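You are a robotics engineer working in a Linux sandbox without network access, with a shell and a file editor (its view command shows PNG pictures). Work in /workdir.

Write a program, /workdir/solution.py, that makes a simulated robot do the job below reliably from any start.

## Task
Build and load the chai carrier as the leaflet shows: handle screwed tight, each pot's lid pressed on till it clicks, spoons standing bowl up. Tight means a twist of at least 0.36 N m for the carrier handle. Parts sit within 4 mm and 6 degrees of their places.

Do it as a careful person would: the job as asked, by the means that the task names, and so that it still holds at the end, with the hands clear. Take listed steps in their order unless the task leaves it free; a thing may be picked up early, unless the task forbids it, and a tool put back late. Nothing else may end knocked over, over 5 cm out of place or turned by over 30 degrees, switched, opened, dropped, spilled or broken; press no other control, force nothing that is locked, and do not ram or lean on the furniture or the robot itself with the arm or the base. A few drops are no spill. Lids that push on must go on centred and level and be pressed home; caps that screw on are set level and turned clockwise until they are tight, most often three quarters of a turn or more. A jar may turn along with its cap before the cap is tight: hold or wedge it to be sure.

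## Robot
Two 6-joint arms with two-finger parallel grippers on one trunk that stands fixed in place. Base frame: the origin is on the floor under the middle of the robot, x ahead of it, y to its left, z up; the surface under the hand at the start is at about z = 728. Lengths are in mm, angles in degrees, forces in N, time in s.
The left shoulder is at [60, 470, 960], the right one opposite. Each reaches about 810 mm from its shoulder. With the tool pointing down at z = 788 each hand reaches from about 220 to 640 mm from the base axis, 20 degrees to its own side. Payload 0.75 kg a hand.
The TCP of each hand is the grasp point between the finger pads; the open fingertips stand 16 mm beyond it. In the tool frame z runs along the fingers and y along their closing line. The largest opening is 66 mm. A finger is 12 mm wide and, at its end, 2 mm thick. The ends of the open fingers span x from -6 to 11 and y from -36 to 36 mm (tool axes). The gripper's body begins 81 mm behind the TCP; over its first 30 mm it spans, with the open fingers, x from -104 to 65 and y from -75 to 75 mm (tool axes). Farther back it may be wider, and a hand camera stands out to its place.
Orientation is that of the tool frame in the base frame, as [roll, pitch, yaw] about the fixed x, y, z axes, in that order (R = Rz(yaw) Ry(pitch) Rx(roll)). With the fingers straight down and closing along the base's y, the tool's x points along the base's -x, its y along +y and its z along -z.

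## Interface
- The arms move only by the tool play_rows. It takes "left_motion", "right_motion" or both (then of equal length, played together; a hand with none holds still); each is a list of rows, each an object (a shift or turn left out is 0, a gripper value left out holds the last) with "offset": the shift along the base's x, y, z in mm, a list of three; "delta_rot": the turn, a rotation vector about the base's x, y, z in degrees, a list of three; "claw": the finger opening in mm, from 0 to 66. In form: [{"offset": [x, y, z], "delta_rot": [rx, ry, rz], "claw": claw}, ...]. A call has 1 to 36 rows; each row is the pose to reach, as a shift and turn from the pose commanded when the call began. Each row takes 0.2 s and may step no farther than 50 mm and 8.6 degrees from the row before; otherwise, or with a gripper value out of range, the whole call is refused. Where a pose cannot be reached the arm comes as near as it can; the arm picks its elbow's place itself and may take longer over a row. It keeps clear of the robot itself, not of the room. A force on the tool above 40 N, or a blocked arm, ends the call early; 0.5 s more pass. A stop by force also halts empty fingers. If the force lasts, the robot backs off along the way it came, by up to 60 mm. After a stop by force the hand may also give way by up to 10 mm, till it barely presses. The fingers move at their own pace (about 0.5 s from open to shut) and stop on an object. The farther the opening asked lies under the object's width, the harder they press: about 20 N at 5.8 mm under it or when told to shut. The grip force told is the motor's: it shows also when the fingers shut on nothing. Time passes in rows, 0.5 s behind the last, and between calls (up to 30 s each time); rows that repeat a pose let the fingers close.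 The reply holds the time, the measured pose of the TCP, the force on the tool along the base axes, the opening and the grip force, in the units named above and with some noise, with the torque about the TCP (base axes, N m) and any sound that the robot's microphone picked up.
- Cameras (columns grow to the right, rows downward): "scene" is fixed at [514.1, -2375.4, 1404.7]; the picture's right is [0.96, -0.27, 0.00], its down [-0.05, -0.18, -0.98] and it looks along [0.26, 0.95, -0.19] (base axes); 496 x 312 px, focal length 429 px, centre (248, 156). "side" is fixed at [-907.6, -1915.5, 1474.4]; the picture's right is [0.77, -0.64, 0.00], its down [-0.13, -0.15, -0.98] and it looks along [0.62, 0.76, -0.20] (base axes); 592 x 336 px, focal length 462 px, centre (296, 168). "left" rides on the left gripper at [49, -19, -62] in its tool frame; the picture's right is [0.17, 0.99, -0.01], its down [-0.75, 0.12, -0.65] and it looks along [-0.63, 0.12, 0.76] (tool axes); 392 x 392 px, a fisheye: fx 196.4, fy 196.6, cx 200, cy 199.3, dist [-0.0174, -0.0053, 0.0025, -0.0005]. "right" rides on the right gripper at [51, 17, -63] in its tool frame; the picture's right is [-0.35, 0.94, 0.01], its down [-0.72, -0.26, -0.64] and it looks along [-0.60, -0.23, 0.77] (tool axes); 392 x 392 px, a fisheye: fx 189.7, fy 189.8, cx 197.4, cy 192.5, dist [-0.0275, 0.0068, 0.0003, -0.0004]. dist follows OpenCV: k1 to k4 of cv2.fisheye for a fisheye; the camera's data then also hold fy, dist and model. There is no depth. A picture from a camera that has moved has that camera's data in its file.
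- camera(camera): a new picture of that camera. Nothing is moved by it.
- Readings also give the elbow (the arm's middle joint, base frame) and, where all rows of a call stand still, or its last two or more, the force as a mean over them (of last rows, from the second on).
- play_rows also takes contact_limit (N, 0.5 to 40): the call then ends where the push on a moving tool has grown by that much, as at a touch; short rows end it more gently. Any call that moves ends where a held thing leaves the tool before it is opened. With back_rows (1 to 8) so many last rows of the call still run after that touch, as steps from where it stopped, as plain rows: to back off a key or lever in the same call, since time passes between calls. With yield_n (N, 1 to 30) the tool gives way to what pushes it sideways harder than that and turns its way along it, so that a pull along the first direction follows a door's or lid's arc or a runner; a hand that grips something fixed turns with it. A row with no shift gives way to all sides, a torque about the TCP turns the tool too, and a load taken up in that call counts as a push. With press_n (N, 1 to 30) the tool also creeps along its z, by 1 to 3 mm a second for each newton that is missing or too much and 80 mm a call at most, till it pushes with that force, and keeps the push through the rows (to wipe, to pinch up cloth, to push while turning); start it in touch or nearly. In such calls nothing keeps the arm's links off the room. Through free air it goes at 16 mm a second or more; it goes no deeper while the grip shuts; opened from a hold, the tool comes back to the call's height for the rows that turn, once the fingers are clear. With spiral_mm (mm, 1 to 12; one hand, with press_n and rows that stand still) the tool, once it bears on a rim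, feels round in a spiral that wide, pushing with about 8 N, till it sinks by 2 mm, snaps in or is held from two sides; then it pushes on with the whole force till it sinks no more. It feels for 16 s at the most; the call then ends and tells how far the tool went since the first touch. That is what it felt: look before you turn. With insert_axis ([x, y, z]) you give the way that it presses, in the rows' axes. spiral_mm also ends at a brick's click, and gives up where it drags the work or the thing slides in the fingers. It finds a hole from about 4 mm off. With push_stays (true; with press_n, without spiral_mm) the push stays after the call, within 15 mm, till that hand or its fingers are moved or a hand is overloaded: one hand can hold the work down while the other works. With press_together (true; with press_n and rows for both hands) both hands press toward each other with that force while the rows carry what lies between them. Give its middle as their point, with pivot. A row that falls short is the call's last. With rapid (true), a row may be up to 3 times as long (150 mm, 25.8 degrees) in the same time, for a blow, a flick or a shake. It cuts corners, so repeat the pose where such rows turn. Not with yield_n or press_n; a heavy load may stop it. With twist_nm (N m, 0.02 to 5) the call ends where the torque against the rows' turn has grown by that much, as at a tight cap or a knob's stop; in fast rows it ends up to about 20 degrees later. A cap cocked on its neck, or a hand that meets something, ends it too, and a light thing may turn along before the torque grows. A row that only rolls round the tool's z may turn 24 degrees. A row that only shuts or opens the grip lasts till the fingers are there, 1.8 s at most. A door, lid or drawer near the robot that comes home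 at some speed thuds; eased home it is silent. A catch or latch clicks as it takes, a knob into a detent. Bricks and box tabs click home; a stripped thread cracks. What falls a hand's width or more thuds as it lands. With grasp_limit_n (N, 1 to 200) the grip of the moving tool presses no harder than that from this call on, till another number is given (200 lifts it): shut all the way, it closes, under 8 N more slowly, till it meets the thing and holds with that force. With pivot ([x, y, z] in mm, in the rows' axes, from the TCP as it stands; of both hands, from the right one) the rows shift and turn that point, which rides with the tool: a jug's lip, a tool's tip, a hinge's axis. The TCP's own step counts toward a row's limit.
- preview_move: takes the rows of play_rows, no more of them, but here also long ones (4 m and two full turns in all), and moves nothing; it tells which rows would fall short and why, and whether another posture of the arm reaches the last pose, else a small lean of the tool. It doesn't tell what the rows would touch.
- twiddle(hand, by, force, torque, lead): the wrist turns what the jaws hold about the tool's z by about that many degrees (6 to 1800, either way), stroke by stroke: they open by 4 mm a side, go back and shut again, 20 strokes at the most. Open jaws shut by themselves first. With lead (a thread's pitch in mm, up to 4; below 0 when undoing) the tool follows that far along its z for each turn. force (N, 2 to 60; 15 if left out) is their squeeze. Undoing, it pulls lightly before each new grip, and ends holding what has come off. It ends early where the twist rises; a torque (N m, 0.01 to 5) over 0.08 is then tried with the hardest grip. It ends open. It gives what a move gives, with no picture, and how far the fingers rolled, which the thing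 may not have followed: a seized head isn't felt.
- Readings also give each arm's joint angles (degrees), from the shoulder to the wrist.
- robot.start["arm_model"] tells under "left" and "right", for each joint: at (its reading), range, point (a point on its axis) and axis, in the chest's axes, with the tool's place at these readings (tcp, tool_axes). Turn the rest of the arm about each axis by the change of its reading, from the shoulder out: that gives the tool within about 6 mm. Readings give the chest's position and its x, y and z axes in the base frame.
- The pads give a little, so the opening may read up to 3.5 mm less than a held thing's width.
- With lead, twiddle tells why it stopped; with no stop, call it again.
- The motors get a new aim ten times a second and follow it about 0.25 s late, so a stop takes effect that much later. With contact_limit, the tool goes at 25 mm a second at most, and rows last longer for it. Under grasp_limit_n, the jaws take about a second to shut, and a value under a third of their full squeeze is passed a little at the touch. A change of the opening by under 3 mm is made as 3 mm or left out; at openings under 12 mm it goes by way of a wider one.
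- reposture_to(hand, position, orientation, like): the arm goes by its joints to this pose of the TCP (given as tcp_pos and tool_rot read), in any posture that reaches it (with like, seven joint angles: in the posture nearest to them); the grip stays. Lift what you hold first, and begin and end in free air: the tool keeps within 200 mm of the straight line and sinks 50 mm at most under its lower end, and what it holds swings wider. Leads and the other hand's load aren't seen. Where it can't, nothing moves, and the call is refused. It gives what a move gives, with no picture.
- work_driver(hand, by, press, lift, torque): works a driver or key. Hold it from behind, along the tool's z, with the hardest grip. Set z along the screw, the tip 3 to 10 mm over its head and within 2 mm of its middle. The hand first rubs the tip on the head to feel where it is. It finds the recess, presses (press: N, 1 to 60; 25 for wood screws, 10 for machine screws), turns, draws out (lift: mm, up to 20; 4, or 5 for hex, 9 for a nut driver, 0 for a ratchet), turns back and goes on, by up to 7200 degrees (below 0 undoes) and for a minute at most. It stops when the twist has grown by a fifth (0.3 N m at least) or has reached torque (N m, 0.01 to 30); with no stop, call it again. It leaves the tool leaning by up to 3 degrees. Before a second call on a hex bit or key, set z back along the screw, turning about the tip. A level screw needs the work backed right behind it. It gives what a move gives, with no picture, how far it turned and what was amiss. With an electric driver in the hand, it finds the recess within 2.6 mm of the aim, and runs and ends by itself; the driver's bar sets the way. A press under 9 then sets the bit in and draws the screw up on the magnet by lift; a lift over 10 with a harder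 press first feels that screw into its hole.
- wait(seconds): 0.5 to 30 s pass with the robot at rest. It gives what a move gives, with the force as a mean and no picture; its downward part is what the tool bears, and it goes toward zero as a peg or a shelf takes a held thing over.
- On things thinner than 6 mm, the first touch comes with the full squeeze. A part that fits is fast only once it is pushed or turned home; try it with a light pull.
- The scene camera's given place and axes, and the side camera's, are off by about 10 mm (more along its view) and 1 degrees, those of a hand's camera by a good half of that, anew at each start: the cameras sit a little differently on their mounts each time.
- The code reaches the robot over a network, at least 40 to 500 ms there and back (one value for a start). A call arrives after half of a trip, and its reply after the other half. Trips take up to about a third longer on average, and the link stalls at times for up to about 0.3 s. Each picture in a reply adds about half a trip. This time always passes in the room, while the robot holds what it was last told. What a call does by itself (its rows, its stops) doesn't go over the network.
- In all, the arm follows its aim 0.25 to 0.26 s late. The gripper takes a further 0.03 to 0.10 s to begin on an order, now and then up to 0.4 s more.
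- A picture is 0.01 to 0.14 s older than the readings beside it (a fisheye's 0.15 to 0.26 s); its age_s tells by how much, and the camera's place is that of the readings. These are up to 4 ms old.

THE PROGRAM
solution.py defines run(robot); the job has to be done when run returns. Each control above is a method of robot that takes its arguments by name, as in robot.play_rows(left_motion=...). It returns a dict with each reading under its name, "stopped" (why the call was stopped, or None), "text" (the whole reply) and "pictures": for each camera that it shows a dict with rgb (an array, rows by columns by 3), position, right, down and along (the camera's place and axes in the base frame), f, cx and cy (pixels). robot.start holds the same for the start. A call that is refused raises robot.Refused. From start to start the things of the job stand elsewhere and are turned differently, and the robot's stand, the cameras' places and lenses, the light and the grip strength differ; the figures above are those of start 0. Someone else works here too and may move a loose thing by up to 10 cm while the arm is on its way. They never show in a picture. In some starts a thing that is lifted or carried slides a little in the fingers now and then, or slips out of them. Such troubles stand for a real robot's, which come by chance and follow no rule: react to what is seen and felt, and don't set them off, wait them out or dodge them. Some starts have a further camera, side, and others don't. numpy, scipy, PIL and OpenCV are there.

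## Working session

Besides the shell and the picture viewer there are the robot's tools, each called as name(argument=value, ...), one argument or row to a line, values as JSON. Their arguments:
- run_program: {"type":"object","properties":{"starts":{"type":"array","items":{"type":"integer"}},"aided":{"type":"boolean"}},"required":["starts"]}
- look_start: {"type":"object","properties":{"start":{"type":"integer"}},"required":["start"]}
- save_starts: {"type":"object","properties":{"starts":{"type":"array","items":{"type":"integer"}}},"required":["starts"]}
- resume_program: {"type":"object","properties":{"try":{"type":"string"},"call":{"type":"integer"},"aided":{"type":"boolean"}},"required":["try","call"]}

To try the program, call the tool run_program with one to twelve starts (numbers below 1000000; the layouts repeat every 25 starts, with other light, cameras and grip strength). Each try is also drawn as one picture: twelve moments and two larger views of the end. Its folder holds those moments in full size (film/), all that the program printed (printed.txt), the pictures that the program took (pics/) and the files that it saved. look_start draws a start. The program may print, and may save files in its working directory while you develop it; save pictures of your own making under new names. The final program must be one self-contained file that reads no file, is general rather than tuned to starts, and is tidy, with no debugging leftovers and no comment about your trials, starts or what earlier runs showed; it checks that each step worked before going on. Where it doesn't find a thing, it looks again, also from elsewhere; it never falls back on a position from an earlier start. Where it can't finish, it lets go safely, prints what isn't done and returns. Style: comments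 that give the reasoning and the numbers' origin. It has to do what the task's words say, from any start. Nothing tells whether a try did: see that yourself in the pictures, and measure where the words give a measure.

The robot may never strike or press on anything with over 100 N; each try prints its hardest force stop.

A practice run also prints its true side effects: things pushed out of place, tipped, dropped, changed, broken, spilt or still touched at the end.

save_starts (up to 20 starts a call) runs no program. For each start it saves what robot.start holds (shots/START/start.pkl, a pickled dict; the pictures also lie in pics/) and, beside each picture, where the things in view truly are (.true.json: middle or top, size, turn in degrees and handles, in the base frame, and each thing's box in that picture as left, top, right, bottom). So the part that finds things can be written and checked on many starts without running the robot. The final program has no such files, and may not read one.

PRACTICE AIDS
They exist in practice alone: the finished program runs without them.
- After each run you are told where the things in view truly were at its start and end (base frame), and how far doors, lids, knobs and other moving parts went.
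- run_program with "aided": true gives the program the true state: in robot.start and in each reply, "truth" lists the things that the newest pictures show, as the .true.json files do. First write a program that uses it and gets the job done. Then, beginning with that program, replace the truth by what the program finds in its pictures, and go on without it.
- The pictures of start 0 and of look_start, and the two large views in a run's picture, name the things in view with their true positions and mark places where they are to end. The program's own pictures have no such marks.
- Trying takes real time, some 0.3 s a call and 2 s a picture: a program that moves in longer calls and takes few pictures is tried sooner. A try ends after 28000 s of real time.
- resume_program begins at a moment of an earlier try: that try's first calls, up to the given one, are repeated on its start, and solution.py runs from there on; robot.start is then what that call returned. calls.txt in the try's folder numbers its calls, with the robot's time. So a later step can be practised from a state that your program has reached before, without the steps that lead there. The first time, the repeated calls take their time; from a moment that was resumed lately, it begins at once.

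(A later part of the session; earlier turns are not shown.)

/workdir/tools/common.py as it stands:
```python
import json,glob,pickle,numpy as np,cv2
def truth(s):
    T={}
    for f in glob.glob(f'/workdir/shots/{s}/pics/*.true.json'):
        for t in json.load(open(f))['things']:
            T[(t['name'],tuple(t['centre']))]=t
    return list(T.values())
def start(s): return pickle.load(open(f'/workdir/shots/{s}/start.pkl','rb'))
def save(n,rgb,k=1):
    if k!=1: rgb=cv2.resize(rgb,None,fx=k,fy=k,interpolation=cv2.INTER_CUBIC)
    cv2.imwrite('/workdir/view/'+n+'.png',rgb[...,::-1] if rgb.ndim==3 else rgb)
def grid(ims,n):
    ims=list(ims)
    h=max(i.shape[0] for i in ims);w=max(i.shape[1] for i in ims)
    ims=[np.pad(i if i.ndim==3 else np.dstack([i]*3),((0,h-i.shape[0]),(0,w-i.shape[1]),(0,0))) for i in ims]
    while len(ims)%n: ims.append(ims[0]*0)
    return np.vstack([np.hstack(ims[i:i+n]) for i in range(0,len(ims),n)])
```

```bash
cd /workdir && wc -l src/*.py && cat src/70_skills.py
```

```text
   128 src/10_geometry.py
   210 src/20_arm.py
   229 src/30_view.py
   178 src/35_shapes.py
   140 src/40_calib.py
   184 src/45_find.py
   210 src/50_room.py
   157 src/55_survey.py
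   149 src/60_plan.py
   337 src/70_skills.py
   262 src/80_job.py
    67 src/90_run.py
    87 src/dev.py
  2338 total
# --------------------------------------------------------------------------------------
# Taking and placing.
# --------------------------------------------------------------------------------------
# Between flat pads a thing can slide down, or swing about the closing line. A swing that is
# tried may be off by half the step to the next; a spoon's thin tip needs the finest steps.
SLIPS = np.c_[tuple(combos((0, 6, 13), (0, 7, -7, 15, -15, 24, -24)))]
SPOON_SLIPS = np.c_[tuple(combos([0], np.arange(-21, 22, 1.5)))]


def pose_in_fingers(view, thing, guess):
    """The best Fit of a held thing. One view tells a lean poorly, and things seldom slip; so
    a slip counts only if clearly more of the outline fits with it, and less of it misses."""
    pads = view.tool @ shift([2.5, 0, 10 * (thing.kind not in ROUND)])
    slips, toll, slack, reaches = SLIPS, 4, (4, 0.8, 4, 1.5, 5, 1.5), (6, 4, 3, 2, 2)
    if thing.kind == "spoon":
        slips, toll, slack, reaches = SPOON_SLIPS, 10, (0.7, 0.7, 0.7, 0.7, 1, 10), (3, 2, 2)

    def fitted(slide, swing, slack, toll):
        start = shift(-slide * Z) @ pads @ turn(1, swing) @ inv(pads) @ guess
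        fit = Fit(thing.shape.outline, start, [view], slack, reaches, about=pads)
        score = (fit.share - 0.55) * fit.count  # a right pose has a share of 0.8, a wrong one 0.3
        if thing.kind == "spoon":  # its stem has to show up to the tip, and not beyond
            clearly = stands_out(view, apply(fit.pose, np.outer([3, 6, 9, 12, -7, -10, -13], Z)))[0]
            score += 30 * (clearly[:4].mean() - clearly[4:].min())
        return score - toll, fit

    fits = [fitted(0, 0, (2, 0.8, 2, 0.1, 0.1, 0.1) if thing.kind in ROUND else slack, 0)]
    fits += [fitted(slide, swing, slack, toll + 0.15 * (slide + abs(swing))) for slide, swing in slips]
    return max(fits, key=lambda pair: pair[0])[1]


def check_hold(room, arm):
    """Look how the thing sits in the fingers, and give the picture."""
    view, thing = arm.look(), arm.held
    record('prior', view.index, thing.name, view.tool @ arm.in_hand)  #DEV
    masked = copy.copy(view)
    if thing.kind == "spoon":  # a hole behind it looks like its tip
        for hole in [*apply(room.one("block").pose, BLOCK_HOLES + 30 * Z), *apply(room.one("plate").pose, SPOON_HOLES)]:
            masked.clear = masked.clear & 1 - view.cover(ring(hole, 4.5, 8)[:, :3], 1)
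    fit = pose_in_fingers(masked, thing, view.tool @ arm.in_hand)
    note('hold', thing.name, fit.share, fit.count, untwist(inv(view.tool) @ fit.pose @ inv(arm.in_hand)), arm.width)  #DEV
    if fit.share > 0.4:
        arm.in_hand = inv(view.tool) @ fit.pose
    thing.pose = view.tool @ arm.in_hand
    record('hold', view.index, thing.name, thing.pose)  #DEV
    return view


def look_closely(room, arm, thing):
    """Make sure that a thing is where it is thought to be, and measure it anew."""
    views, slack, about = [arm.look()], None, None
    if thing.stands_in_hole:  # the block shows its place better than the thin spoon does
        block = room.one("block")
        found = refit(block, views, room.resting())
        if found.merit > 1:
            for standing in [spoon for spoon in room.loose("spoon") if spoon.stands_in_hole] + [block]:
                standing.pose = found.pose @ inv(block.pose) @ standing.pose
        slack, about = (0.3, 0.3, 0.3, 1.2, 1.2, 8), apply(thing.pose, 20 * Z)
    found = refit(thing, views, room.resting(), slack, about)
    if found.merit < 1.4 and not thing.stands_in_hole:
        found = refit_widely(thing, views, room.resting())
    note('seen', thing.name, found.merit, untwist(shift(-thing.middle) @ found.pose @ inv(thing.pose) @ shift(thing.middle)))  #DEV
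    record('seen', views[0].index, thing.name, found.pose)  #DEV
    if found.merit < 1:
        raise Trouble(f"the {thing.name} is not where it should be")
    thing.pose = found.pose


def grasp(room, plan):
    """Go to a thing, look once more, and close the fingers on it."""
    thing, arm, grip = plan.thing, plan.arm, plan.grip
    note('PLAN', thing.name, arm.side, plan.final, plan.cost, 180 - lean(thing.pose @ grip), 180 - lean(plan.target @ grip), origin(grip), origin(plan.target))  #DEV
    room.in_work = thing
    if plan.cost == np.inf:
        raise Trouble(f"no hand can get at the {thing.name}")
    if not arm.partner.held:
        room.park(arm.partner)
    arm.grip(plan.opening)
    room.travel(arm, arm.solve(thing.pose @ grip @ shift(-BACK * Z))[0])
    look_closely(room, arm, thing)
    goal = thing.pose @ grip
    arm.settle(goal @ shift(-36 * Z), within=1.5)
    arm.move(goal, step=8)
    arm.settle(goal, within=1.2, tries=2)
    note('at', untwist(inv(goal) @ arm.pose))  #DEV
    if norm(origin(arm.pose) - origin(goal)) > 7:
        raise Trouble(f"the fingers met something on their way to the {thing.name}")
    width = arm.grip(0)
    note('width', width, untwist(inv(goal) @ arm.pose))  #DEV
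    if not max(plan.width - 5, 1.5) < width < plan.width + 4:
        raise Trouble(f"the fingers closed to {width} mm on the {thing.name}")
    arm.held, arm.held_width, arm.in_hand, arm.taken_from = thing, width, inv(arm.pose) @ thing.pose, thing.pose
    arm.in_hand[1, 3] = inv(plan.grip)[1, 3]  # the fingers have centred it


def pushing(arm, force):
    """The change of the motors' aims that makes the hand push with a force."""
    slope = slopes_of(lambda q: origin(arm.true_pose(q)), arm.q)[1]
    return np.degrees(np.degrees(force @ slope) / 1000 / JOINT_STIFFNESS)


def enter(arm, rim):
    """Lower what is held through the pose at which it meets the rim of its seat. Where it
    lands on the rim, feel round in widening circles with a light push till it sinks. Not so
    with a spoon: its tip would stick, and it would only swing in the fingers."""
    radii = {"spoon": (), "lid": (1.2, 2.2, 3.2)}.get(arm.held.kind, (1.0, 1.8, 2.6, 3.5, 4.5))
    arm.settle(shift(3.5 * Z) @ rim, within=0.6)
    note('over', origin(arm.pose) - origin(rim))  #DEV
    arm.move(shift(-6.5 * Z) @ rim, step=2.5)
    for radius in (*radii, None):
        off = origin(arm.pose) - origin(rim)
        note('enter', radius, off, *feel(arm)[:1])  #DEV
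        if off[2] < -3.8 or radius is None:
            break
        spots = np.vstack([radius * heading(np.arange(0, 361, 40) + 100 * radius), 0 * Z])
        arm.follow(arm.solve(shift(spots + off[2] * Z) @ rim)[0], effort=pushing(arm, -4 * Z))
    if off[2] > 0:  # it met the rim early, so it hangs that much lower than was thought
        arm.in_hand = inv(arm.pose) @ shift(-(off[2] + 1) * Z) @ arm.pose @ arm.in_hand
    return off[2] < -3.8


def lower(arm, goal, beyond=3.0):
    """Go down till what is held rests, a little at a time so that nothing is forced. Gives
    how far above the goal the hand has stopped."""
    height = (origin(arm.pose) - origin(goal))[2]
    for aim in np.linspace(height, -beyond, int(abs(height) / 15) + 2)[1:]:
        arm.move(shift(aim * Z) @ goal, step=5)
        height = (origin(arm.pose) - origin(goal))[2]
        if height > aim + 6:
            break
    return height


def centre(arm, goal):
    """A glass has some 3 mm of play in its hole. Where the hand has strayed in setting it
    down, ease it up and set it down again, aiming off by as much."""
    aim = 0 * Z
    for _ in range(4):
        off = origin(arm.pose) - origin(goal)
        if norm(off[:2]) < 1:
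            break
        aim = aim - 0.7 * off * [1, 1, 0]
        arm.move(shift(aim + (off[2] + 4) * Z) @ goal)
        arm.move(shift(aim + min(off[2] - 1.5, -1) * Z) @ goal, step=3)


# A spoon is let go once its tip is 5 mm into the socket, since the hand has no room lower down.
SPOON_SEAT, SPOON_SLIDE = 6.0, 8.0
THREAD_START = PLATE_SEAT + 5  # the handle drops this far onto the stud before it has to be turned
# How far above its seat a part meets the rim of the hole, the stud, or the pot.
ENTRY = {"glass": PLATE_SEAT - TRAY_FLOOR, "pot": PLATE_SEAT - TRAY_FLOOR, "spoon": PLATE_SEAT - SPOON_SEAT - SPOON_SLIDE,
         "sleeve": STUD_TOP - TRAY_FLOOR, "plate": STUD_TOP - PLATE_SEAT + 3, "handle": STUD_TOP - THREAD_START, "lid": 8}


def best_place(room, arm, targets, obstacles=None):
    """Which of the targets suits the way that the thing is held."""
    hold = copy.copy(GRIPS[arm.held.kind])
    hold.poses, hold.openings = inv(arm.in_hand)[None], np.array([min(arm.width + 12, WIDE_OPEN)])
    costs = rate(room, arm, arm.held, hold, targets, room.obstacles() if obstacles is None else obstacles)[:, 0]
    if costs.min(initial=np.inf) == np.inf:
        raise Trouble(f"the {arm.held.name} cannot be placed as it is held")
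    return targets[costs.argmin()]


def hover(room, arm, seats):
    """Bring what is held over its seat, and look at both till nothing is left to correct.
    Gives the seat, turned as suits the hand."""
    base, kind, seen = room.one("base"), arm.held.kind, False
    above = (ENTRY[kind] + (30 if kind == "spoon" else 14)) * Z  # its tip has to show clear of the hole
    past = 10 * Z - 110 * Y if kind == "plate" else 35 * Z  # from here it hides less of the carrier
    aside = 0 * Z
    for _ in range(5):
        seat = inv(base.pose) @ best_place(room, arm, base.pose @ seats)
        seats = seats[axis_of(seats, 0) @ axis_of(seat, 0) > 0.8]
        room.travel(arm, arm.solve(base.pose @ shift(aside + above) @ seat @ inv(arm.in_hand))[0])
        view = check_hold(room, arm)
        seen |= locate_carrier(room, [view], origin(seat) + ENTRY[kind] * Z)
        record('carrier', view.index, room.top_of_carrier().name, room.top_of_carrier().pose)  #DEV
        left = untwist(inv(base.pose @ shift(above) @ seat) @ arm.held.pose)
        if seen and norm(left[:3]) < 8 and norm(left[3:]) < 5:
            return seat
        if aside.any() and not seen:
            raise Trouble("the carrier is not where it was")
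        aside = past * (not seen)
    raise Trouble(f"the {arm.held.name} does not keep still in the fingers")


def release(arm):
    """Open a little and draw the fingers back, as far as the arm can."""
    if arm.held:
        arm.let_go()
    arm.grip(arm.width + 12)
    for back in (BACK, BACK * 0.7, BACK * 0.4):
        path = arm.straight(arm.pose @ shift(-back * Z), step=10)
        if path:
            arm.follow(path)
            break


def pick(room, plan):
    grasp(room, plan)
    plan.arm.move(shift(STROKE[plan.thing.kind] * Z) @ plan.arm.pose, step=10)
    check_hold(room, plan.arm)


# Where the hand aims at each try at a hole: twice where it is seen, then round about that.
AIMS = [0 * Z, 0 * Z, *(2.0 * heading(np.array([0, 120, 240, 60, 180, 300])))]


def put_down(room, arm, target):
    """Set what is held on the table, or a spoon back into its block."""
    thing = arm.held
    depth = 30 * (thing.kind == "spoon" and lean(target) < 20)
    for aim in AIMS if depth else AIMS[:1]:
        room.travel(arm, arm.solve(shift((depth + 20) * Z) @ target @ inv(arm.in_hand))[0])
        check_hold(room, arm)
        goal = shift(aim) @ target @ inv(arm.in_hand)
        down = (not depth or enter(arm, shift(depth * Z) @ goal)) and lower(arm, goal) < 7
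        note('put', origin(arm.pose) - origin(goal))  #DEV
        if down:
            release(arm)
            thing.pose = target
            return look_closely(room, arm, thing)
        arm.move(shift(20 * Z) @ arm.pose, step=10)
    raise Trouble(f"something is in the way of the {thing.name}")


def fetch(room, thing, seats):
    """Take a part, by way of other spots if need be, in a grip that suits one of the seats.
    Gives the arm that holds it."""
    base = room.one("base")
    for _ in range(4):
        plan = Plan(room, thing, base.pose @ seats, relay=thing.kind != "plate")
        if plan.final:
            pick(room, plan)
            return plan.arm
        if thing.stands_in_hole:
            spin = inv(thing.pose) @ plan.target
            grasp(room, plan)
            plan.arm.move(thing.pose @ spin @ inv(plan.arm.in_hand))
            release(plan.arm)
        else:
            pick(room, plan)
            put_down(room, plan.arm, plan.target)
    raise Trouble(f"no grip on the {thing.name} leads to its place")


def choose(room, name, targets):
    """Of like parts that suit the targets about equally, one from the right: the glasses'
    holes that are left for later are hard to reach from there."""
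    loose = room.loose(name)
    if not loose:
        raise Trouble(f"no loose {name} is to be seen")
    return loose[0] if len(loose) == 1 else min(
        loose, key=lambda thing: min(Plan(room, thing, targets).cost, 9) + thing.middle[1] / 200)


def insert(room, name, spot):
    """Fetch a part and lower it into its seat at a spot of the carrier."""
    if any(thing.seat is not None and norm(origin(thing.seat) - spot) < 10 for thing in room.all(name)):
        return
    slide = SPOON_SLIDE * Z * (name == "spoon")
    seats = shift(spot + slide) @ (HALF_TURN if name == "plate" else ANY_TURN)
    thing = choose(room, name, room.one("base").pose @ seats)
    arm = fetch(room, thing, seats)
    for aim in AIMS:
        seat = hover(room, arm, seats)
        goal = shift(aim) @ room.one("base").pose @ seat @ inv(arm.in_hand)
        rim = shift(ENTRY[thing.kind] * Z) @ goal
        arm.heard = ""
        home = enter(arm, rim)
        if home and thing.kind == "lid":
            press_on(arm)
        elif home:
            beyond = 0.5 if thing.kind in ("plate", "spoon") else 3  # pressed down, the plate would tip
            home = lower(arm, goal, beyond) < max(4, 0.2 * ENTRY[thing.kind])
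        if home and thing.kind == "handle":  # beside the stud it sinks too, by tipping the plate
            home = locate_carrier(room, [arm.look()])
        if home and thing.kind in ("glass", "pot"):
            centre(arm, goal)
        note('down', home, origin(arm.pose) - origin(goal), rel(thing.kind, spot))  #DEV
        if home:
            thing.seat = shift(-slide) @ seat
            release(arm)
            return inspect(room, thing, [arm.look()])
        arm.move(shift(14 * Z) @ rim, step=8)
    raise Trouble(f"the {thing.name} does not go into its place")


def press_on(arm):
    """Press a lid ever harder till it snaps home, which takes 25 N at most."""
    def snapped():
        return "snap" in arm.heard or "click" in arm.heard

    start = arm.pose
    for force in (5, 10, 14, 18, 22, 26, 30):
        note('press', force, origin(arm.pose) - origin(start), *feel(arm)[:2])  #DEV
        if snapped() or arm.reply[arm.side + "_wrist_force"][2] > 33:  # the robot stops at 40
            break
        arm.follow([arm.q], effort=pushing(arm, -force * Z))
    arm.guess_command()  # ease off outright: a hard push may have reset the command unannounced
    arm.fix_command()
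    note('eased', origin(arm.pose) - origin(start), *feel(arm)[:2])  #DEV
    if not snapped():
        arm.move(shift(25 * Z) @ start, step=8)
        raise Trouble(f"the {arm.held.name} does not click home")


def spoon_shows(room, spoon, views):
    """How clearly a spoon is seen to stand in its hole: about 1.2 if it does, 0.4 if not."""
    foot = origin(spoon.pose)
    others = [other for other in room.resting() if other is not spoon]
    return spoon_at(foot, views, others).merit * np.max(stems(views, patch(foot, 3), room.table))


def inspect(room, thing, views):
    """Make sure that a part which was felt to go home also sits in its seat, within the
    task's 4 mm and 6 degrees. One that is clearly seen out of it counts as loose again."""
    locate_carrier(room, views, origin(thing.seat))
    thing.pose = room.one("base").pose @ thing.seat
    seated = refit(thing, views, room.resting(), (0.5, 0.5, 0.5, 0.3, 0.3, 10), reaches=(3, 2))
    found = refit(thing, views, room.resting(), (5, 5, 5, 4, 4, 10))
    note('INSPECT', thing.name, seated.merit, found.merit, found.in_view, found.middle - thing.middle, lean(found.pose), rel(thing.kind, origin(thing.seat)))  #DEV
    record('seen', views[0].index, thing.name, found.pose)  #DEV
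    astray = found.merit > max(1.4, 2 * seated.merit) and (norm(found.middle - thing.middle) > 4 or lean(found.pose) > 6)
    if thing.kind == "plate":  # it may lie on top of its pins
        astray |= origin(found.pose)[2] > room.table + PLATE_SEAT + 6
    elif thing.kind == "handle":  # it topples unless it is on the stud
        astray |= max(found.merit, seated.merit) < 0.8
    elif thing.kind == "spoon":  # so does a spoon, but it is harder to see: if in doubt, look from elsewhere
        note('spoon shows', spoon_shows(room, thing, views))  #DEV
        astray = spoon_shows(room, thing, views) < 0.55 and spoon_shows(room, thing, look_round(room, thing.middle)) < 0.6
    if astray:
        thing.pose, thing.seat = found.pose, None
        raise Trouble(f"the {thing.name} does not sit in its place")
```

```bash
cd /workdir && cat src/20_arm.py src/55_survey.py
```

```text
# --------------------------------------------------------------------------------------
# The arms.
# --------------------------------------------------------------------------------------
# Link sizes, read off robot.start["arm_model"]: the upper arm is cranked by 60 in 300.
UPPER_ARM = np.array([60.0, 0.0, 300.0])
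FOREARM, HAND = 300.0, 199.7
# The wrist reaches 606 from the shoulder; stopping short keeps the elbow clearly bent.
WRIST_REACH = 598.0
# The model's joint ranges, less a margin where the job can spare it. The wrist always stays
# bent one way, since it has to whirl round to pass through straight.
JOINT_LOW = np.array([-150.0, -60.0, 25.0, -168.0, 9.0, -168.0])
JOINT_HIGH = np.array([150.0, 70.0, 165.0, 168.0, 122.0, 168.0])
JOINT_STIFFNESS = np.array([95, 145, 230, 70, 110, 27])  # N m per radian, from pushes on the table
WIDE_OPEN = 66.0


class Trouble(Exception):
    """A step did not work out; the message says what was seen or felt."""


def forward(shoulder, q):
    """Tool pose for joint angles (..., 6)."""
    q = np.moveaxis(np.asarray(q), -1, 0)
    return (shoulder @ turn(2, q[0]) @ turn(1, q[1]) @ shift(UPPER_ARM) @ turn(1, q[2])
            @ shift(FOREARM * Z) @ turn(2, q[3]) @ turn(1, q[4]) @ turn(2, q[5])
            @ shift(HAND * Z))


def backward(shoulder, pose):
    """Joint angles for tool poses, elbow up, and the wrist's distance from the shoulder."""
    pose = inv(shoulder) @ pose
    wrist = origin(pose) - HAND * axis_of(pose)
    far, upper = norm(wrist), norm(UPPER_ARM)
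    crank = np.arctan2(UPPER_ARM[0], UPPER_ARM[2])
    bend = np.arccos(np.clip((far**2 - upper**2 - FOREARM**2) / (2 * upper * FOREARM), -1, 1))
    rise = np.arctan2(FOREARM * np.sin(bend), upper + FOREARM * np.cos(bend))
    q0 = bearing(wrist)
    q1 = np.degrees(np.arctan2(norm(wrist[..., :2]), wrist[..., 2]) - rise - crank)
    q2 = np.degrees(bend + crank)
    m = turn(1, -q1 - q2) @ turn(2, -q0) @ pose
    q5 = np.degrees(np.arctan2(m[..., 2, 1], -m[..., 2, 0]))
    return np.stack([q0, q1, q2, bearing(axis_of(m)), lean(m), q5], -1), far


def trails(q):
    """Reading minus command of each joint after it has moved down its scale (first row) or
    up it (second row). Measured in free air; the shoulder's share grows as it leans out."""
    out = np.sin(np.radians(q[1]))
    sag = np.array([0, 0.92 + out, 0.42, 0, 0, 0])
    friction = np.array([0.15, 0.92 + 0.52 * out, 0.38, 0.2, 0.26, 0.15])
    return np.array([sag + friction, sag - friction])


class Arm:
    """One arm: turns true poses into rows, and readings into true poses."""

    def __init__(self, robot, side):
        self.robot, self.side, self.partner = robot, side, None
        self.sign = 1 if side == "left" else -1
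        start = robot.start
        self.nominal = shift(np.add(start["arm_model"][side]["point"][1], start["chest position"]))
        # What calibration corrects: the shoulder's place, the joints' zeros, the camera.
        self.shoulder, self.zeros = self.nominal, np.zeros(6)
        self.heard = ""  # the sounds during this arm's moves
        self.read(start)
        self.told_mount = inv(self.reading) @ told_pose(start["pictures"][side])
        self.mount, self.mount_firmness = self.told_mount, None
        self.extra_trail = np.zeros((2, 6))
        self.guess_command()
        self.lens_radius = self.grey = None
        # The thing in the fingers, its pose and width there, and the pose it was taken from.
        self.held = self.in_hand = self.held_width = self.taken_from = None

    def read(self, reply):
        self.reply = reply
        self.heard += reply.get("heard") or ""
        self.reading = shift(reply[self.side + "_tcp_pos"])
        self.reading[:3, :3] = Rotation.from_euler(
            "xyz", reply[self.side + "_tool_rot"], degrees=True).as_matrix()
        self.width = reply[self.side + "_gripper_width"]
        # The told joint angles come in tenths of a degree, a millimetre at the hand.
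        self.q = backward(self.nominal, self.reading)[0]

    def true_pose(self, q):
        return forward(self.shoulder, q + self.zeros)

    @property
    def pose(self):
        return self.true_pose(self.q)

    def solve(self, pose):
        """Motor angles for true poses, and whether each is within reach."""
        q, far = backward(self.shoulder, pose)
        q = q - self.zeros
        return q, (far < WRIST_REACH) & np.all((q > JOINT_LOW) & (q < JOINT_HIGH), -1)

    def outward(self, point):
        return bearing(point - origin(self.shoulder))

    def play(self, commands, claw=None, **options):
        """Send commanded poses as rows. Tells why the robot stopped early, if it did."""
        poses = [self.command]
        for pose in commands:  # split what exceeds a row's 50 mm or 8.6 degrees
            last, step = poses[-1], untwist(inv(poses[-1]) @ pose)
            parts = int(max(norm(step[:3]) / 48, norm(step[3:]) / 8.2)) + 1
            poses += [between(last, pose, (i + 1) / parts) for i in range(parts)]
        for first in range(1, len(poses), 20):  # 20 rows turn less than half a turn
            chunk, rows = poses[first:first + 20], []
            for pose in chunk:
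                rows.append({"offset": (origin(pose) - origin(self.command)).tolist(),
                             "delta_rot": untwist(pose @ inv(self.command))[3:].tolist()})
                if claw is not None:
                    rows[-1]["claw"] = float(np.clip(claw, 0, WIDE_OPEN))
            self.read(self.robot.play_rows(**{self.side + "_motion": rows}, **options))
            self.command = chunk[-1]
            short = [text for key, text in self.reply.items() if "out of reach" in key]
            for arm in (self, self.partner) if self.reply["stopped"] or short else ():
                arm.guess_command()
            if self.held and self.width < 0.55 * self.held_width:
                raise Trouble(f"the {self.let_go().name} has slipped out of the fingers")
            if self.reply["stopped"] or short:
                return self.reply["stopped"] or short[0]
        return None

    def let_go(self):
        """Count the held thing as standing on its own from now on."""
        thing, self.held = self.held, None
        thing.pose = self.pose @ self.in_hand
        return thing

    def guess_command(self):
        """Rows count from the commanded pose, which is not told. At the start and after a
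        stop of either arm it lies about where the arm stands, less its sag."""
        self.command = forward(self.nominal, self.q - trails(self.q).mean(0))
        self.command_known = False
        self.sense = np.zeros(6)  # the way each joint moved last
        self.effort = 0.0

    def fix_command(self):
        """In free air: make the commanded pose known again by naming it outright."""
        if self.command_known:
            return
        angles = Rotation.from_matrix(self.command[:3, :3]).as_euler("xyz", degrees=True)
        try:
            self.read(self.robot.reposture_to(
                hand=self.side, position=origin(self.command).tolist(), orientation=angles.tolist(),
                like=list(self.reply[self.side + "_joint angles"])))
        except self.robot.Refused:
            return
        self.command_known = not self.reply["stopped"]

    def aim(self):
        return backward(self.nominal, self.command)[0]

    def follow(self, path, effort=0.0, **options):
        """Go along motor angles, each joint aimed ahead by what it is going to trail, and
        by `effort` more. A joint that need not move keeps its aim; nor is it turned back
        through its whole friction for a trifle."""
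        at, aim, aims = self.q.copy(), self.aim() - self.effort, []
        for q in path:
            moves = np.abs(q - at + 0.03 * self.sense) > 0.07
            self.sense[moves] = np.sign(q - at)[moves]
            at[moves] = q[moves]
            aim = np.where(moves, at - np.choose(self.sense > 0, trails(q) + self.extra_trail), aim)
            aims.append(aim + effort)
        self.effort = effort
        # One more row at the end: the arm follows a quarter of a second late.
        return self.play(forward(self.nominal, aims + aims[-1:]), **options)

    def straight(self, goal, start=None, step=25.0):
        """Motor angles along a straight line to a pose, or None where that leaves the reach."""
        path = [self.q if start is None else start]
        begin = self.true_pose(path[0])
        way = untwist(inv(begin) @ goal)
        count = int(max(norm(way[:3]) / step, norm(way[3:]) / min(step / 2, 6))) + 1
        for i in range(count):
            q, ok = self.solve(begin @ twist(way * (i + 1) / count))
            if not ok or np.abs(q - path[-1]).max() > 30:
                return None
            path.append(q)
        return path[1:]

    def move(self, goal, step=25.0, **options):
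        """Straight to a pose, `step` mm to a row."""
        path = self.straight(goal, step=step)
        if path is None:
            raise Trouble(f"the {self.side} arm cannot reach {origin(goal).round()}")
        return self.follow(path, **options)

    def settle(self, goal, within=0.7, tries=5):
        """In free air: repeat a move till the readings say that the hand is there. The
        motors' aims come in steps, so each try lands anew within about 0.6 mm."""
        wanted = self.solve(goal)[0]
        for _ in range(tries):
            miss, asked = origin(self.pose) - origin(goal), wanted - self.q
            if norm(miss[:2]) < within and abs(miss[2]) < within + 1:
                break
            self.move(goal, step=12.0)
            # Friction differs from place to place: allow for most of what was missed here.
            learnt = 0.5 * np.clip(self.q - wanted, -0.4, 0.4) * np.array([asked < -0.1, asked > 0.1])
            self.extra_trail = np.clip(self.extra_trail + learnt, -0.7, 0.7)

    def grip(self, opening, **options):
        self.play([self.command] * 2, claw=opening, **options)
        return self.width

    def look(self):
        return View(self, self.robot.camera(camera=self.side)["pictures"][self.side])


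# --------------------------------------------------------------------------------------
# Keeping track of the things.
# --------------------------------------------------------------------------------------
# What the job needs, the easiest to tell first, since each rules out its spot for the rest.
STOCK = {"plate": 1, "base": 1, "glass": 6, "block": 1, "green lid": 1, "white lid": 1,
         "green pot": 1, "white pot": 1, "handle": 1, "sleeve": 1, "spoon": 2}
CROSSWISE = np.arange(-135, -45, 1.2)  # the turns of what is laid out facing the robot
# Spots that each arm looks at on its side: ahead of the plate's rest and to the side of it,
# the least tilt of the hand, and how far it swings round from its straight way there.
SURVEY = [(170, 70, 25, 0), (300, 200, 25, -35), (350, 250, 30, 0), (320, 280, 25, 35), (300, 370, 20, 0),
          (150, 370, 10, 0), (160, 240, 15, 0), (10, 230, 5, 0), (0, 360, 5, 0)]


def survey(room, swing=0):
    """Pictures of the whole working area."""
    views = []
    for arm in room.arms[::-1]:
        for ahead, aside, tilt, more in SURVEY:
            views += room.look_at(arm, room.centre + [ahead, aside * arm.sign, 0], swing + more * arm.sign, tilt)
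    return views


def map_clutter(room, views):
    """What has no part in the job: two leaflets at the back, and to the right two bowls,
    beyond which stands a tiffin frame some 230 mm tall."""
    def around(kind, xs, ys, count, yaws=None):
        grid = level_grid(xs, ys, CELL) + room.centre * [1, 1, 0]
        return [Thing(kind, pose) for score, pose in
                guesses(kind, RESTS[kind][0], views, grid, room.table, count, yaws) if score > 0.15]

    bowls = around("bowl", (-50, 480), (-720, -340), 2)
    room.things += bowls + around("leaflet", (200, 620), (-400, 400), 1, CROSSWISE) \
        + around("leaflet", (180, 720), (-1000, -300), 1, CROSSWISE)
    for bowl in bowls:
        room.fixtures.append(spheres(bowl.middle + box((-60, 0, 60), [-130], (0, 60, 120, 180)), 45))


def whole_table(room):
    return level_grid((-200, 520), (-620, 500), CELL) + room.centre * [1, 1, 0]


def patch(spot, half):
    return level_grid((-half, half), (-half, half), CELL) + spot * [1, 1, 0]


def take_stock(room, views, grid, ways=1):
    """Search the views for whatever is missing. Gives the names that stay missing."""
    for name, count in room.wanted.items():
        lack = count - len(room.all(name))
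        if lack and name == "spoon" and room.all("block"):
            room.things += standing_spoons(room.one("block"), views, room.table, room.resting(), lack)
            lack = (count - len(room.all(name))) * (ways > 1)
        if lack:
            room.things += search(name, views, grid, room.table, room.resting(), ways + (name == "handle"), lack,
                                  CROSSWISE if name in ("plate", "base", "block", "rest") else None)
    return [name for name, count in room.wanted.items() if len(room.all(name)) < count]


def prepare(room):
    """Calibrate the arms and find the things, from other sides too if some are hidden."""
    room.things, room.fixtures = [], [DECK]
    room.things.append(Thing("plate", calibrate(room)))
    views = survey(room)
    map_clutter(room, views)
    for swing in (35, -35, None):
        missing = take_stock(room, views, whole_table(room))
        note('missing', missing, stock_errors(room))  #DEV
        if not missing or swing is None:
            break
        views += survey(room, swing)
    room.one("base")
    room.ground = ConvexHull(np.vstack([apply(thing.pose, thing.shape.corners)[:, :2]
                                        for thing in room.things if thing.name in STOCK])).equations
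    room.floor = room.table


def level(pose, height):
    """The pose set level at a height."""
    return shift([*origin(pose)[:2], height]) @ turn(2, bearing(axis_of(pose, 0)))


def move_carrier(room, pose):
    room.one("base").pose = pose
    for thing in room.things:
        if thing.seat is not None:
            thing.pose = pose @ thing.seat


def locate_carrier(room, views, spot=0 * Z):
    """Measure the carrier anew, by the ring plate once that is on. Whatever calibration has
    left over is taken up so that the given spot of the carrier comes out right."""
    base, part = room.one("base"), room.top_of_carrier()
    seat = np.eye(4) if part is base else part.seat
    best, screens = None, [thing for thing in room.things if thing is not part]
    for y, x, yaw in zip(*combos((0, -9, 9), (0, -9, 9), (0, -5, 5))):
        guess = level(base.pose, room.table) @ shift([x, y, 0]) @ turn(2, yaw)
        fit = Fit(part.shape.outline, guess @ seat, views, (8, 8, 2, 0.4, 0.4, 3), (8, 6, 4, 3, 2, 2),
                  screens, guess @ shift(spot))
        if best is None or fit.share > best.share + 0.05:
            best = fit
        if best.share > 0.62:
            break
    pose = best.pose @ inv(seat) @ shift(spot)
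    note('carrier', best.share, best.count, untwist(inv(level(base.pose, room.table) @ shift(spot)) @ pose))  #DEV
    seen = best.share > 0.52 and best.count > 50
    if seen:
        move_carrier(room, level(pose, origin(pose)[2]) @ shift(-spot))
    return seen


def find_carrier(room):
    """Look at the carrier, and search round about if it has been moved."""
    base = room.one("base")
    views = look_round(room, base.middle, (0,))
    if views and not locate_carrier(room, views):
        name, rise = ("base", 0) if room.top_of_carrier() is base else ("plate", PLATE_SEAT - PLATE_REST)
        views += look_round(room, base.middle, (-35, 35))
        for found in search(name, views, patch(base.middle, 320), room.table + rise, [], yaws=CROSSWISE):
            move_carrier(room, level(found.pose, room.table))


def look_round(room, spot, swings=(-35, 0, 35)):
    spot = np.r_[spot[:2], room.table + 20]
    return [view for swing in swings for view in room.look_at(room.nearest_arm(spot), spot, swing, 20)]


def look_again(room, everywhere):
    """After trouble: find anew the thing that was being handled, near its last spot or else
    anywhere, standing or lying. Till then the hands keep above all that may have moved."""
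    def review(things, grid, least):
        merits = {}
        for thing in things:
            found = refit_widely(thing, views, room.resting())
            thing.pose, merits[thing] = found.pose, found.merit
        room.things = [thing for thing in room.things if merits.get(thing, least) >= least]
        take_stock(room, views, grid, 2)
        for thing, merit in merits.items():  # a faint sight of it counts if there is no better
            if 1 < merit < least and len(room.all(thing.name)) < room.wanted[thing.name]:
                room.things.append(thing)

    thing, views = room.in_work, []
    loose = [other for other in room.resting() if other.name in room.wanted and other not in room.carrier()]
    room.floor = room.table + 110
    try:
        find_carrier(room)
        if thing in loose:
            views += look_round(room, thing.middle)
            review(room.all("block") + room.loose("spoon") if thing.kind == "spoon" else [thing],
                   patch(thing.middle, 130 + thing.shape.size), 1.4)
        if everywhere or any(len(room.all(name)) < count for name, count in room.wanted.items()):
            views += survey(room, 25 * (-1)**len(room.failed))
            review([other for other in loose if other in room.things], whole_table(room), 1)
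        note('looked again', stock_errors(room))  #DEV
    finally:
        room.floor = room.table
```

```bash
cd /workdir && cat src/30_view.py src/dev.py tools/off.py
```

```text
# --------------------------------------------------------------------------------------
# Pictures, and fitting outlines to them.
# --------------------------------------------------------------------------------------
# Fits of the ring plate put the optical axis this far from the told picture centre.
CENTRE_SHIFT = np.array([0.5, 1.0])
# One finger with the jaws shut, in tool axes, as two convex pieces (triangulated from the
# hand cameras): the wedge that ends in the 12 mm tip, and the knuckle behind it.
FINGER_SEEN = [np.vstack([box((8.1, -3.7), (0, 2.6), [16]), box((19, -5), (3.5, 26), [-38])]),
               np.array([[x, y, z] for y in (3.5, 28) for x, z in
                         ((-5, -38), (19, -38), (24, -44), (24, -52), (17, -75), (-18, -75), (-6, -54))])]
# To the touch it is bulkier: its back runs straight from the tip to its slide on the rail.
FINGER_FELT = [np.vstack(FINGER_SEEN + [box((-31, 25), (3.5, 40), [-76])])]
STEP, RIDGE = 0, 1  # an outline shows as a change of colour, or as a thin bright line


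def told_pose(picture):
    pose = shift(picture["position"])
    pose[:3, :3] = Rotation.from_matrix(
        np.c_[picture["right"], picture["down"], picture["along"]]).as_matrix()
    return pose


def sample(image, pixels):
    """Image values at pixel positions (..., 2); zero outside the image."""
    flat = np.float32(pixels).reshape(-1, 2)
    padded = np.pad(flat, ((0, -len(flat) % 1024 or 1024), (0, 0))).reshape(-1, 1024, 2)
    values = cv2.remap(image, padded, None, cv2.INTER_LINEAR)
    return values.reshape(-1, *image.shape[2:])[:len(flat)].reshape(pixels.shape[:-1] + image.shape[2:])


def blur(image, sigma):
    return cv2.GaussianBlur(np.float32(image), (0, 0), sigma)


def finger_pieces(opening, finger=FINGER_FELT):
    return [(piece + opening / 2 * Y) * [1, side, 1] for side in (1, -1) for piece in finger]


class View:
    """A picture of a hand camera with the place that it was taken from."""

    def __init__(self, arm, picture):
        self.arm, self.rgb, self.opening = arm, np.asarray(picture["rgb"]), arm.width
        self.focal = np.array([picture["f"], picture["fy"]])
        self.centre = np.array([picture["cx"], picture["cy"]]) + CENTRE_SHIFT
        self.bend = np.r_[np.asarray(picture["dist"])[::-1], 1.0]
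        self.q = backward(arm.nominal, told_pose(picture) @ inv(arm.told_mount))[0]
        self.place()

    def place(self):
        """Work out the camera's pose, and which pixels show the room and not the hand."""
        self.tool = self.arm.true_pose(self.q)
        self.pose = self.tool @ self.arm.mount
        grid = np.stack(np.meshgrid(*map(np.arange, self.rgb.shape[1::-1])), -1)
        radius = norm(grid - self.centre)
        if self.arm.lens_radius is None:  # beyond the lens's circle the picture is black
            lit = blur(self.rgb.max(2), 1.5) > 30
            self.arm.lens_radius = np.percentile(radius[lit], 99.8) - 5
        ahead = self.rays(grid) @ axis_of(self.tool) > -0.08  # the gripper's body is behind
        self.clear = np.uint8((radius < self.arm.lens_radius) & ahead)
        for piece in finger_pieces(self.opening, FINGER_SEEN):
            self.clear &= 1 - self.cover(apply(self.tool, piece))

    @property
    def eye(self):
        return origin(self.pose)

    def tone(self):
        """The picture on a scale on which contrast depends little on the light."""
        return np.log(blur(self.rgb, 0.6) + 60)

    def project(self, points):
        p = (points - self.eye) @ self.pose[:3, :3]
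        off = norm(p[..., :2]) + 1e-9
        angle = np.arctan2(off, p[..., 2])
        bent = angle * np.polyval(self.bend, np.minimum(angle**2, 2.4))
        return p[..., :2] * (bent / off)[..., None] * self.focal + self.centre

    def rays(self, pixels):
        flat = (pixels - self.centre) / self.focal
        angle = bent = norm(flat) + 1e-9
        for _ in range(4):
            angle = bent / np.polyval(self.bend, np.minimum(angle**2, 2.4))
        local = np.concatenate([flat * (np.sin(angle) / bent)[..., None], np.cos(angle)[..., None]], -1)
        return local @ self.pose[:3, :3].T

    def cover(self, corners, margin=2):
        """Mask of the pixels that a convex body with these corners hides."""
        a, b = np.triu_indices(len(corners), 1)  # straight edges bulge in a fisheye
        pixels = self.project(np.vstack([corners, (corners[a] + corners[b]) / 2]))
        mask = np.zeros(self.rgb.shape[:2], np.uint8)
        hull = cv2.convexHull(np.int32(pixels.round()))
        cv2.fillConvexPoly(mask, hull, 1)
        return cv2.polylines(mask, [hull], True, 1, 2 * margin) if margin else mask

    def sees(self, points):
        return sample(self.clear, self.project(points)) > 0

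    def across(self, points, tangents):
        """Pixels of outline points, and the unit vectors across the outline there."""
        pixels = self.project(points)
        along = unit(self.project(points + 0.1 * tangents) - pixels)
        return pixels, along[..., ::-1] * [-1, 1]

    def find_edges(self, outline, reach):
        """For each outline point the likeliest edge within `reach` steps across it: its
        place, the direction across (per step), a weight from 0 to 1, and whether the point
        is in view. A step is a pixel, but 0.75 mm at least: no model here is finer."""
        pixels, normal = self.across(outline[:, :3], outline[:, 3:6])
        zoom = np.maximum(1, 0.75 * self.focal[0] / norm(outline[:, :3] - self.eye))[:, None]
        normal = normal * zoom
        steps = np.arange(-reach - 2.5, reach + 2.6, 0.5)
        spots = pixels[:, None] + normal[:, None] * steps[:, None]
        tone, along = self.tone, normal[:, None, ::-1] * [1, -1]
        profile = sum(sample(tone, spots + k * along) for k in (-1, 0, 1)) / 3
        change = norm(profile[:, 5:-3] - profile[:, 3:-5])
        grey = profile.mean(2)
        ridge = grey[:, 4:-4] - np.maximum(grey[:, :-8], grey[:, 8:]) * 0.6 \
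            - np.minimum(grey[:, :-8], grey[:, 8:]) * 0.4
        strength = np.where(outline[:, 6:7] == RIDGE, ridge, change)
        steps = steps[4:-4]
        before, here, after = strength[:, :-2], strength[:, 1:-1], strength[:, 2:]
        free = sample(self.clear, spots)[:, 5:-5] > 0
        peak = (here >= before) & (here >= after) & free
        merit = peak * np.sqrt(np.maximum(here, 0)) * np.exp(-0.5 * (steps[1:-1] / reach)**2)
        best = np.arange(len(pixels)), merit.argmax(1)
        curve = before[best] - 2 * here[best] + after[best] - 1e-9
        offset = steps[best[1] + 1] + 0.25 * np.clip((before[best] - after[best]) / curve, -1, 1)
        # Grain alone gives about 0.02; a proper edge gives 0.1 or more.
        weight = peak[best] * np.clip((here[best] - 0.02) / 0.06, 0, 1)
        visible = free[:, free.shape[1] // 2]
        return pixels + normal * offset[:, None], normal / zoom**2, weight * visible, visible

    def tone_at(self, points):
        """The tone at points of the room, and whether they are in clear view."""
        pixels = self.project(points)
        return sample(self.tone, pixels), sample(self.clear, pixels)


def ring(centre, radius, count, kind=STEP):
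    """Outline of a level circle. An outline has a row (point, tangent, kind) per point."""
    out = heading(np.arange(count) * 360 / count)
    return np.c_[centre + radius * out, np.cross(Z, out), np.full(count, kind)]


def edge(a, b, count, kind=STEP):
    a, b = np.asarray(a, float), np.asarray(b, float)
    part = (np.arange(count)[:, None] + 0.5) / count
    return np.c_[a + (b - a) * part, np.tile(unit(b - a), (count, 1)), np.full(count, kind)]


def rectangle(half_x, half_y, height, spacing=8):
    corners = [np.array([i * half_x, j * half_y, height]) for i, j in ((1, 1), (-1, 1), (-1, -1), (1, -1))]
    return np.vstack([edge(a, b, int(norm(b - a) / spacing) + 1)
                      for a, b in zip(corners, corners[1:] + corners[:1])])


def placed(pose, outline):
    return np.c_[apply(pose, outline[:, :3]), outline[:, 3:6] @ pose[:3, :3].T, outline[:, 6:]]


class Fit:
    """The pose at which a thing's outline lies on the edges in some views.

    outline(eye) gives the outline in the thing's own axes as seen from there. `slack` is
    how far the pose may plausibly be off the guess, along and about the axes of `about`.
    `share` tells how much of the visible outline found an edge within a pixel."""

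    def __init__(self, outline, guess, views, slack, reaches=(6, 4, 3, 2, 2), screens=(), about=None):
        offset = np.eye(4) if about is None else inv(about) @ guess
        root = np.array([untwist(n) for n in offset @ NUDGES[1:] @ inv(offset)]) / 0.01 / np.maximum(slack, 0.01)
        prior = root @ root.T
        self.pose = guess
        for reach in reaches:
            slopes, misses, weights, seen = [], [], [], []
            for view in views:
                local = outline(apply(inv(self.pose), view.eye))
                points = placed(self.pose, local)
                found, normal, weight, visible = view.find_edges(points, reach)
                for screen in screens:
                    visible = visible & ~screen.hides(points[:, :3], view.eye)
                nudged = self.pose @ NUDGES
                miss = ((view.project(apply(nudged, local[:, :3])) - found) * normal).sum(-1)
                slopes.append((miss[1:] - miss[0]).T / 0.01)
                misses.append(miss[0])
                weights.append(weight * visible)
                seen.append(visible)
            slope, miss, weight, seen = map(np.concatenate, (slopes, misses, weights, seen))
            drift, step = untwist(inv(guess) @ self.pose), np.zeros(6)
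            for scale in np.array([1, 0.6, 0.4, 0.3, 0.3]) * reach:
                # Neighbouring points err together, so each counts as good to 1 px only.
                trust = weight / (1 + ((miss + slope @ step) / scale)**2)**2
                self.firmness = slope.T @ (slope * trust[:, None])
                step = -np.linalg.solve(self.firmness + prior, slope.T @ (trust * miss) + prior @ drift)
            self.pose = self.pose @ twist(step)
        self.count, self.in_view = int(seen.sum()), seen.mean()
        self.share = float(weight @ (np.abs(miss + slope @ step) < 1)) / max(self.count, 1)
        self.doubt = np.sqrt(np.diag(np.linalg.inv(self.firmness + prior)))


NUDGES = np.array([twist(v) for v in np.vstack([np.zeros(6), 0.01 * np.eye(6)])])


def level_grid(x_range, y_range, cell):
    xs, ys = np.meshgrid(np.arange(*x_range, cell), np.arange(*y_range, cell), indexing="ij")
    return np.dstack([xs, ys, 0 * xs]).astype(float)


def edge_field(tone, clear, sigma=1.0, floor=0.03):
    """Edge direction at each pixel as (cos, sin) of twice its angle, scaled by a strength
    that saturates at 1, so that dark-on-light and light-on-dark count alike."""
    tone = blur(tone, sigma)
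    d0, d1 = np.gradient(tone, axis=(0, 1))
    a, b, c = (d0 * d0).sum(2), (d1 * d1).sum(2), (d0 * d1).sum(2)
    clear = cv2.erode(np.uint8(clear), np.ones((3, 3)))
    return np.float32(np.dstack([a - b, 2 * c]) * (clear / (a + b + floor**2))[..., None])


def circle_score(field, radius):
    """How much of a circle of that radius (cells) about each cell lies on edges along it."""
    span = np.arange(-int(radius) - 3, int(radius) + 4)
    i, j = np.meshgrid(span, span, indexing="ij")
    band = np.exp(-0.5 * (np.hypot(i, j) - radius)**2)
    angle = 2 * np.arctan2(j, i)
    return sum(cv2.filter2D(field[..., k], -1, np.float32(band * wave(angle) / band.sum()),
                            borderType=cv2.BORDER_CONSTANT) for k, wave in enumerate((np.cos, np.sin)))


# ---------------- development only ----------------
import pickle, time, traceback, sys, io
np.set_printoptions(precision=1, suppress=True, linewidth=220)
DEV = {'views': [], 'calls': 0, 'log': [], 'truth': {}, 'clock': 0, 'rec': []}
def _fmt(a): return round(float(a), 2) if isinstance(a, (float, np.floating)) else a
def note(*a): print(f"[{DEV['calls']}/{len(DEV['views'])}]", *map(_fmt, a))
def record(tag, *a): DEV['rec'].append((tag, DEV['calls'], len(DEV['views']), a))
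class Spy:
    def __init__(s, robot): s._r = robot; s.start = robot.start; s.Refused = robot.Refused
    def __getattr__(s, name):
        f = getattr(s._r, name)
        def call(**kw):
            r = f(**kw); DEV['calls'] += 1
            DEV.update({k: v for k, v in r.items() if k.endswith(('_tcp_pos', '_grip_force'))})
            if 'truth' in r:
                for t in r['truth']:
                    old = [o for o in DEV['truth'] if o['name'] == t['name'] and all(norm(np.subtract(o['centre'], n['centre'])) > 9 for n in r['truth'] if n['name'] == t['name'])]
                    d = [round(norm(np.subtract(DEV[a + '_tcp_pos'], t['centre']))) for a in ('left', 'right')]
                    held = any(DEV[a + '_grip_force'] > 5 and k < (130 + 120 * ('slide_carrier' in [f.name for f in traceback.extract_stack()])) for a, k in zip(('left', 'right'), d))
                    if old and not held and not ('spoon' in t['name'] and t['tilt'] < 8 and min(d) < 50) and 'slide_carrier' not in [f.name for f in traceback.extract_stack()] and not DEV.get('quiet') and all(norm(np.subtract(o['centre'], t['centre'])) > 9 for o in DEV['truth'] if o['name'] == t['name']):
                        note('!!MOVED', t['name'], old[0]['centre'], t['centre'], t['tilt'], 'hands', d)
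                DEV['truth'] = r['truth']
            DEV['clock'] = r.get('clock', DEV['clock'])
            DEV['log'].append((DEV['calls'], name, kw, {k: v for k, v in r.items() if k not in ('pictures',)}))
            extra = {k: v for k, v in r.items() if not k.startswith(('left_', 'right_', 'chest', 'head', 'left joints', 'right joints')) and k not in ('text', 'truth', 'pictures', 'clock', 'taken', 'stops so far') and v}
            if extra: note('   robot says', extra)
            return r
        return call
_look = Arm.look
def _devlook(self):
    v = _look(self); v.index = len(DEV['views']); v.truth = DEV['truth']; v.call = DEV['calls']; c = copy.copy(v); c.rgb = cv2.imencode('.png', v.rgb)[1]; c.clear = cv2.imencode('.png', v.clear)[1]; DEV['views'].append(c); return v
Arm.look = _devlook
_follow = Arm.follow
def _devfollow(self, path, **o):
    q0 = self.q.copy(); r = _follow(self, path, **o)
    record('follow', self.side, q0, np.array(path), self.q.copy(), self.aim(), self.sense.copy(), self.command_known, r, getattr(self.held, 'name', None)); return r
Arm.follow = _devfollow
def feel(a): return np.r_[a.reply[a.side + '_wrist_force']], 100 * np.r_[a.reply[a.side + '_torque']], a.width, a.reply[a.side + '_grip_force']
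View.__getstate__ = lambda s: {k: v for k, v in s.__dict__.items() if k != 'tone'}
class _P(pickle.Pickler):
    def persistent_id(s, o):
        if isinstance(o, Spy): return 'ROBOT'
        if isinstance(o, type) and globals().get(o.__name__) is o and o.__module__ == Arm.__module__: return o.__name__
def dump(name, obj):
    with open(name, 'wb') as f: _P(f).dump(obj)
def load(name, robot=None):
    class U(pickle.Unpickler):
        def persistent_load(s, pid): return robot if pid == 'ROBOT' else globals()[pid]
    return U(open(name, 'rb')).load()
RESUME = None
DEV['step'] = 0
def checkpoint(room):
    dump(f'ck_{DEV["step"]}.pkl', (DEV['calls'], room)); note('CHECKPOINT', DEV['step'], 'clock', DEV['clock']); DEV['step'] += 1
    if DEV['step'] > DEV.get('last', 99): raise SystemExit
def resume(robot, room, steps):
    if not RESUME: return room, steps
    DEV['calls'], room = load(f'/workdir/runs/{RESUME[0]}/ck_{RESUME[1]}.pkl', robot); DEV['step'] = RESUME[1] + 1
    if isinstance(room, tuple): room = room[0]; room.homes = {'rest': room.rest_home, 'base': room.base_home}; room.wanted = dict(STOCK, rest=1); room.in_work = None
    for t in room.things: t.shape = SHAPES[t.kind]
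    room.arms[1].partner, room.arms[0].partner = room.arms
    return room, steps[DEV['step']:]
def rel(name, spot=None):
    "true pose relative to the base"
    b = true('base')
    if not b: return None
    b = b[0]; B = shift([*b['centre'][:2], b['foot_top_z'][0]]) @ turn(2, wrap(b['yaw'] + 90, 180) - 90)
    r = [(apply(inv(B), t['centre'])[:2], t['foot_top_z'][0] - b['foot_top_z'][0], t['tilt']) for t in true(name) if t['name'].endswith(name)]
    return [x for x in r if spot is None or norm(x[0] - np.array(spot)[:2]) < 30]
def stock_errors(room):
    out = []
    for t in room.things:
        T = [x for x in DEV['truth'] if x['name'].endswith(t.kind) and (t.name == t.kind or t.name.split()[0] in x['name'])]
        e = min([norm((t.middle - x['centre'])[:2]) for x in T], default=0)
        if e > 10: out.append((t.name, t.middle, round(e)))
    return out
def true(name): return [t for t in DEV['truth'] if name in t['name']]
def tsay(name): return [(t['centre'], t['yaw'], t['tilt']) for t in true(name)]
_run = run
def run(robot):
    t0 = time.time(); DEV['truth'] = robot.start.get('truth', {})
    if RESUME: Room.__init__ = lambda *a: None
    try: _run(Spy(robot))
    except SystemExit: pass
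    except Exception: print(traceback.format_exc())
    finally:
        dump('views.pkl', DEV['views']); dump('log.pkl', DEV['log']); dump('rec.pkl', DEV['rec'])
        import resource; print('real', round(time.time() - t0), 'MB', resource.getrusage(0).ru_maxrss // 1000, 'cpu', round(time.process_time())); print(' ' * 3000)
import glob,sys,types,time
from common import *
np.set_printoptions(precision=2,suppress=True,linewidth=220)
for f in sorted(glob.glob('/workdir/src/[0-9]*.py')): exec(compile(open(f).read(),f,'exec'))
class FakeRobot:
    def __init__(s,d): s.start=d
def over(view,outs=(),k=3,crop=None,mask=False,gamma=1):
    im=np.uint8((np.asarray(view.rgb)/255.)**gamma*255)
    if mask is not False:
        m=view.clear if mask is True else mask
        im=im.copy();im[(cv2.dilate(m,np.ones((3,3)))-m)>0]=(0,0,255)
    im=cv2.resize(im,None,fx=k,fy=k,interpolation=cv2.INTER_CUBIC)
    for o,col in zip(outs,[(0,255,0),(255,0,255),(0,255,255),(255,255,0)]*20):
        for u in view.project(np.asarray(o)[:,:3]): cv2.circle(im,tuple(np.int32(((u+.5)*k-.5)*8)),8,col,-1,cv2.LINE_AA,3)
    if crop is not None:
        c=np.int32(view.project(np.asarray(crop[0],float))*k);h=int(crop[1]*k);im=np.pad(im,((h,h),(h,h),(0,0)));c=np.clip(c,0,392*k).astype(int);im=im[c[1]:c[1]+2*h,c[0]:c[0]+2*h]
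    return im[::-1,::-1]
exec(compile(open('/workdir/src/dev.py').read(),'/workdir/src/dev.py','exec'))
np.set_printoptions(precision=2,suppress=True,linewidth=220)
def rd(run,name):
    r=load(glob.glob(f'/workdir/runs/{run}')[0]+f'/{name}.pkl')
    if name=='views':
        for v in r:
            if v.rgb.ndim<3: v.rgb=cv2.imdecode(v.rgb,-1);v.clear=cv2.imdecode(v.clear,-1)
    return r
def pin(view,at,half,n=400,outs=(),gamma=1,up=Z):
    "virtual pinhole picture looking at a point, +-half mm wide there"
    at=np.asarray(at,float);d=unit(at-view.eye);r=unit(np.cross(d,up));dn=np.cross(d,r)
    u,v=np.meshgrid(*[np.linspace(-half,half,n)]*2)
    px=view.project(at+u[...,None]*r+v[...,None]*dn)
    im=cv2.remap(view.rgb,np.float32(px),None,cv2.INTER_CUBIC);im=np.uint8((im/255.)**gamma*255)
    for o,col in zip(outs,[(0,255,0),(255,0,255),(0,255,255),(255,255,0)]*20):
        P=np.asarray(o)[:,:3]-view.eye;P=P/(P@d)[:,None]*norm(at-view.eye)
        for a,b in zip(P@r,P@dn): cv2.circle(im,(int((a/half+1)/2*(n-1)*8),int((b/half+1)/2*(n-1)*8)),8,col,-1,cv2.LINE_AA,3)
    return im
def wire(piece,n=8):
    h=ConvexHull(piece);E=set()
    for s,nb,eq in zip(h.simplices,h.neighbors,h.equations):
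        for k in range(3):
            if eq[:3]@h.equations[nb[k]][:3]<.999: E.add(tuple(sorted(np.delete(s,k))))
    return np.vstack([np.linspace(piece[a],piece[b],n) for a,b in E])
def surveys(pat='0[01][923]_start*'):
    return sorted([d.split('/')[-2] for d in glob.glob(f'/workdir/runs/{pat}/ck_sur.pkl')],key=lambda d:int(d.split('start')[1]))
def sur(d):
    V=rd(d,'views');_,(room,plate,G)=rd(d,'ck_sur');DEV['truth']=V[-1].truth;return V,room,plate,G
```

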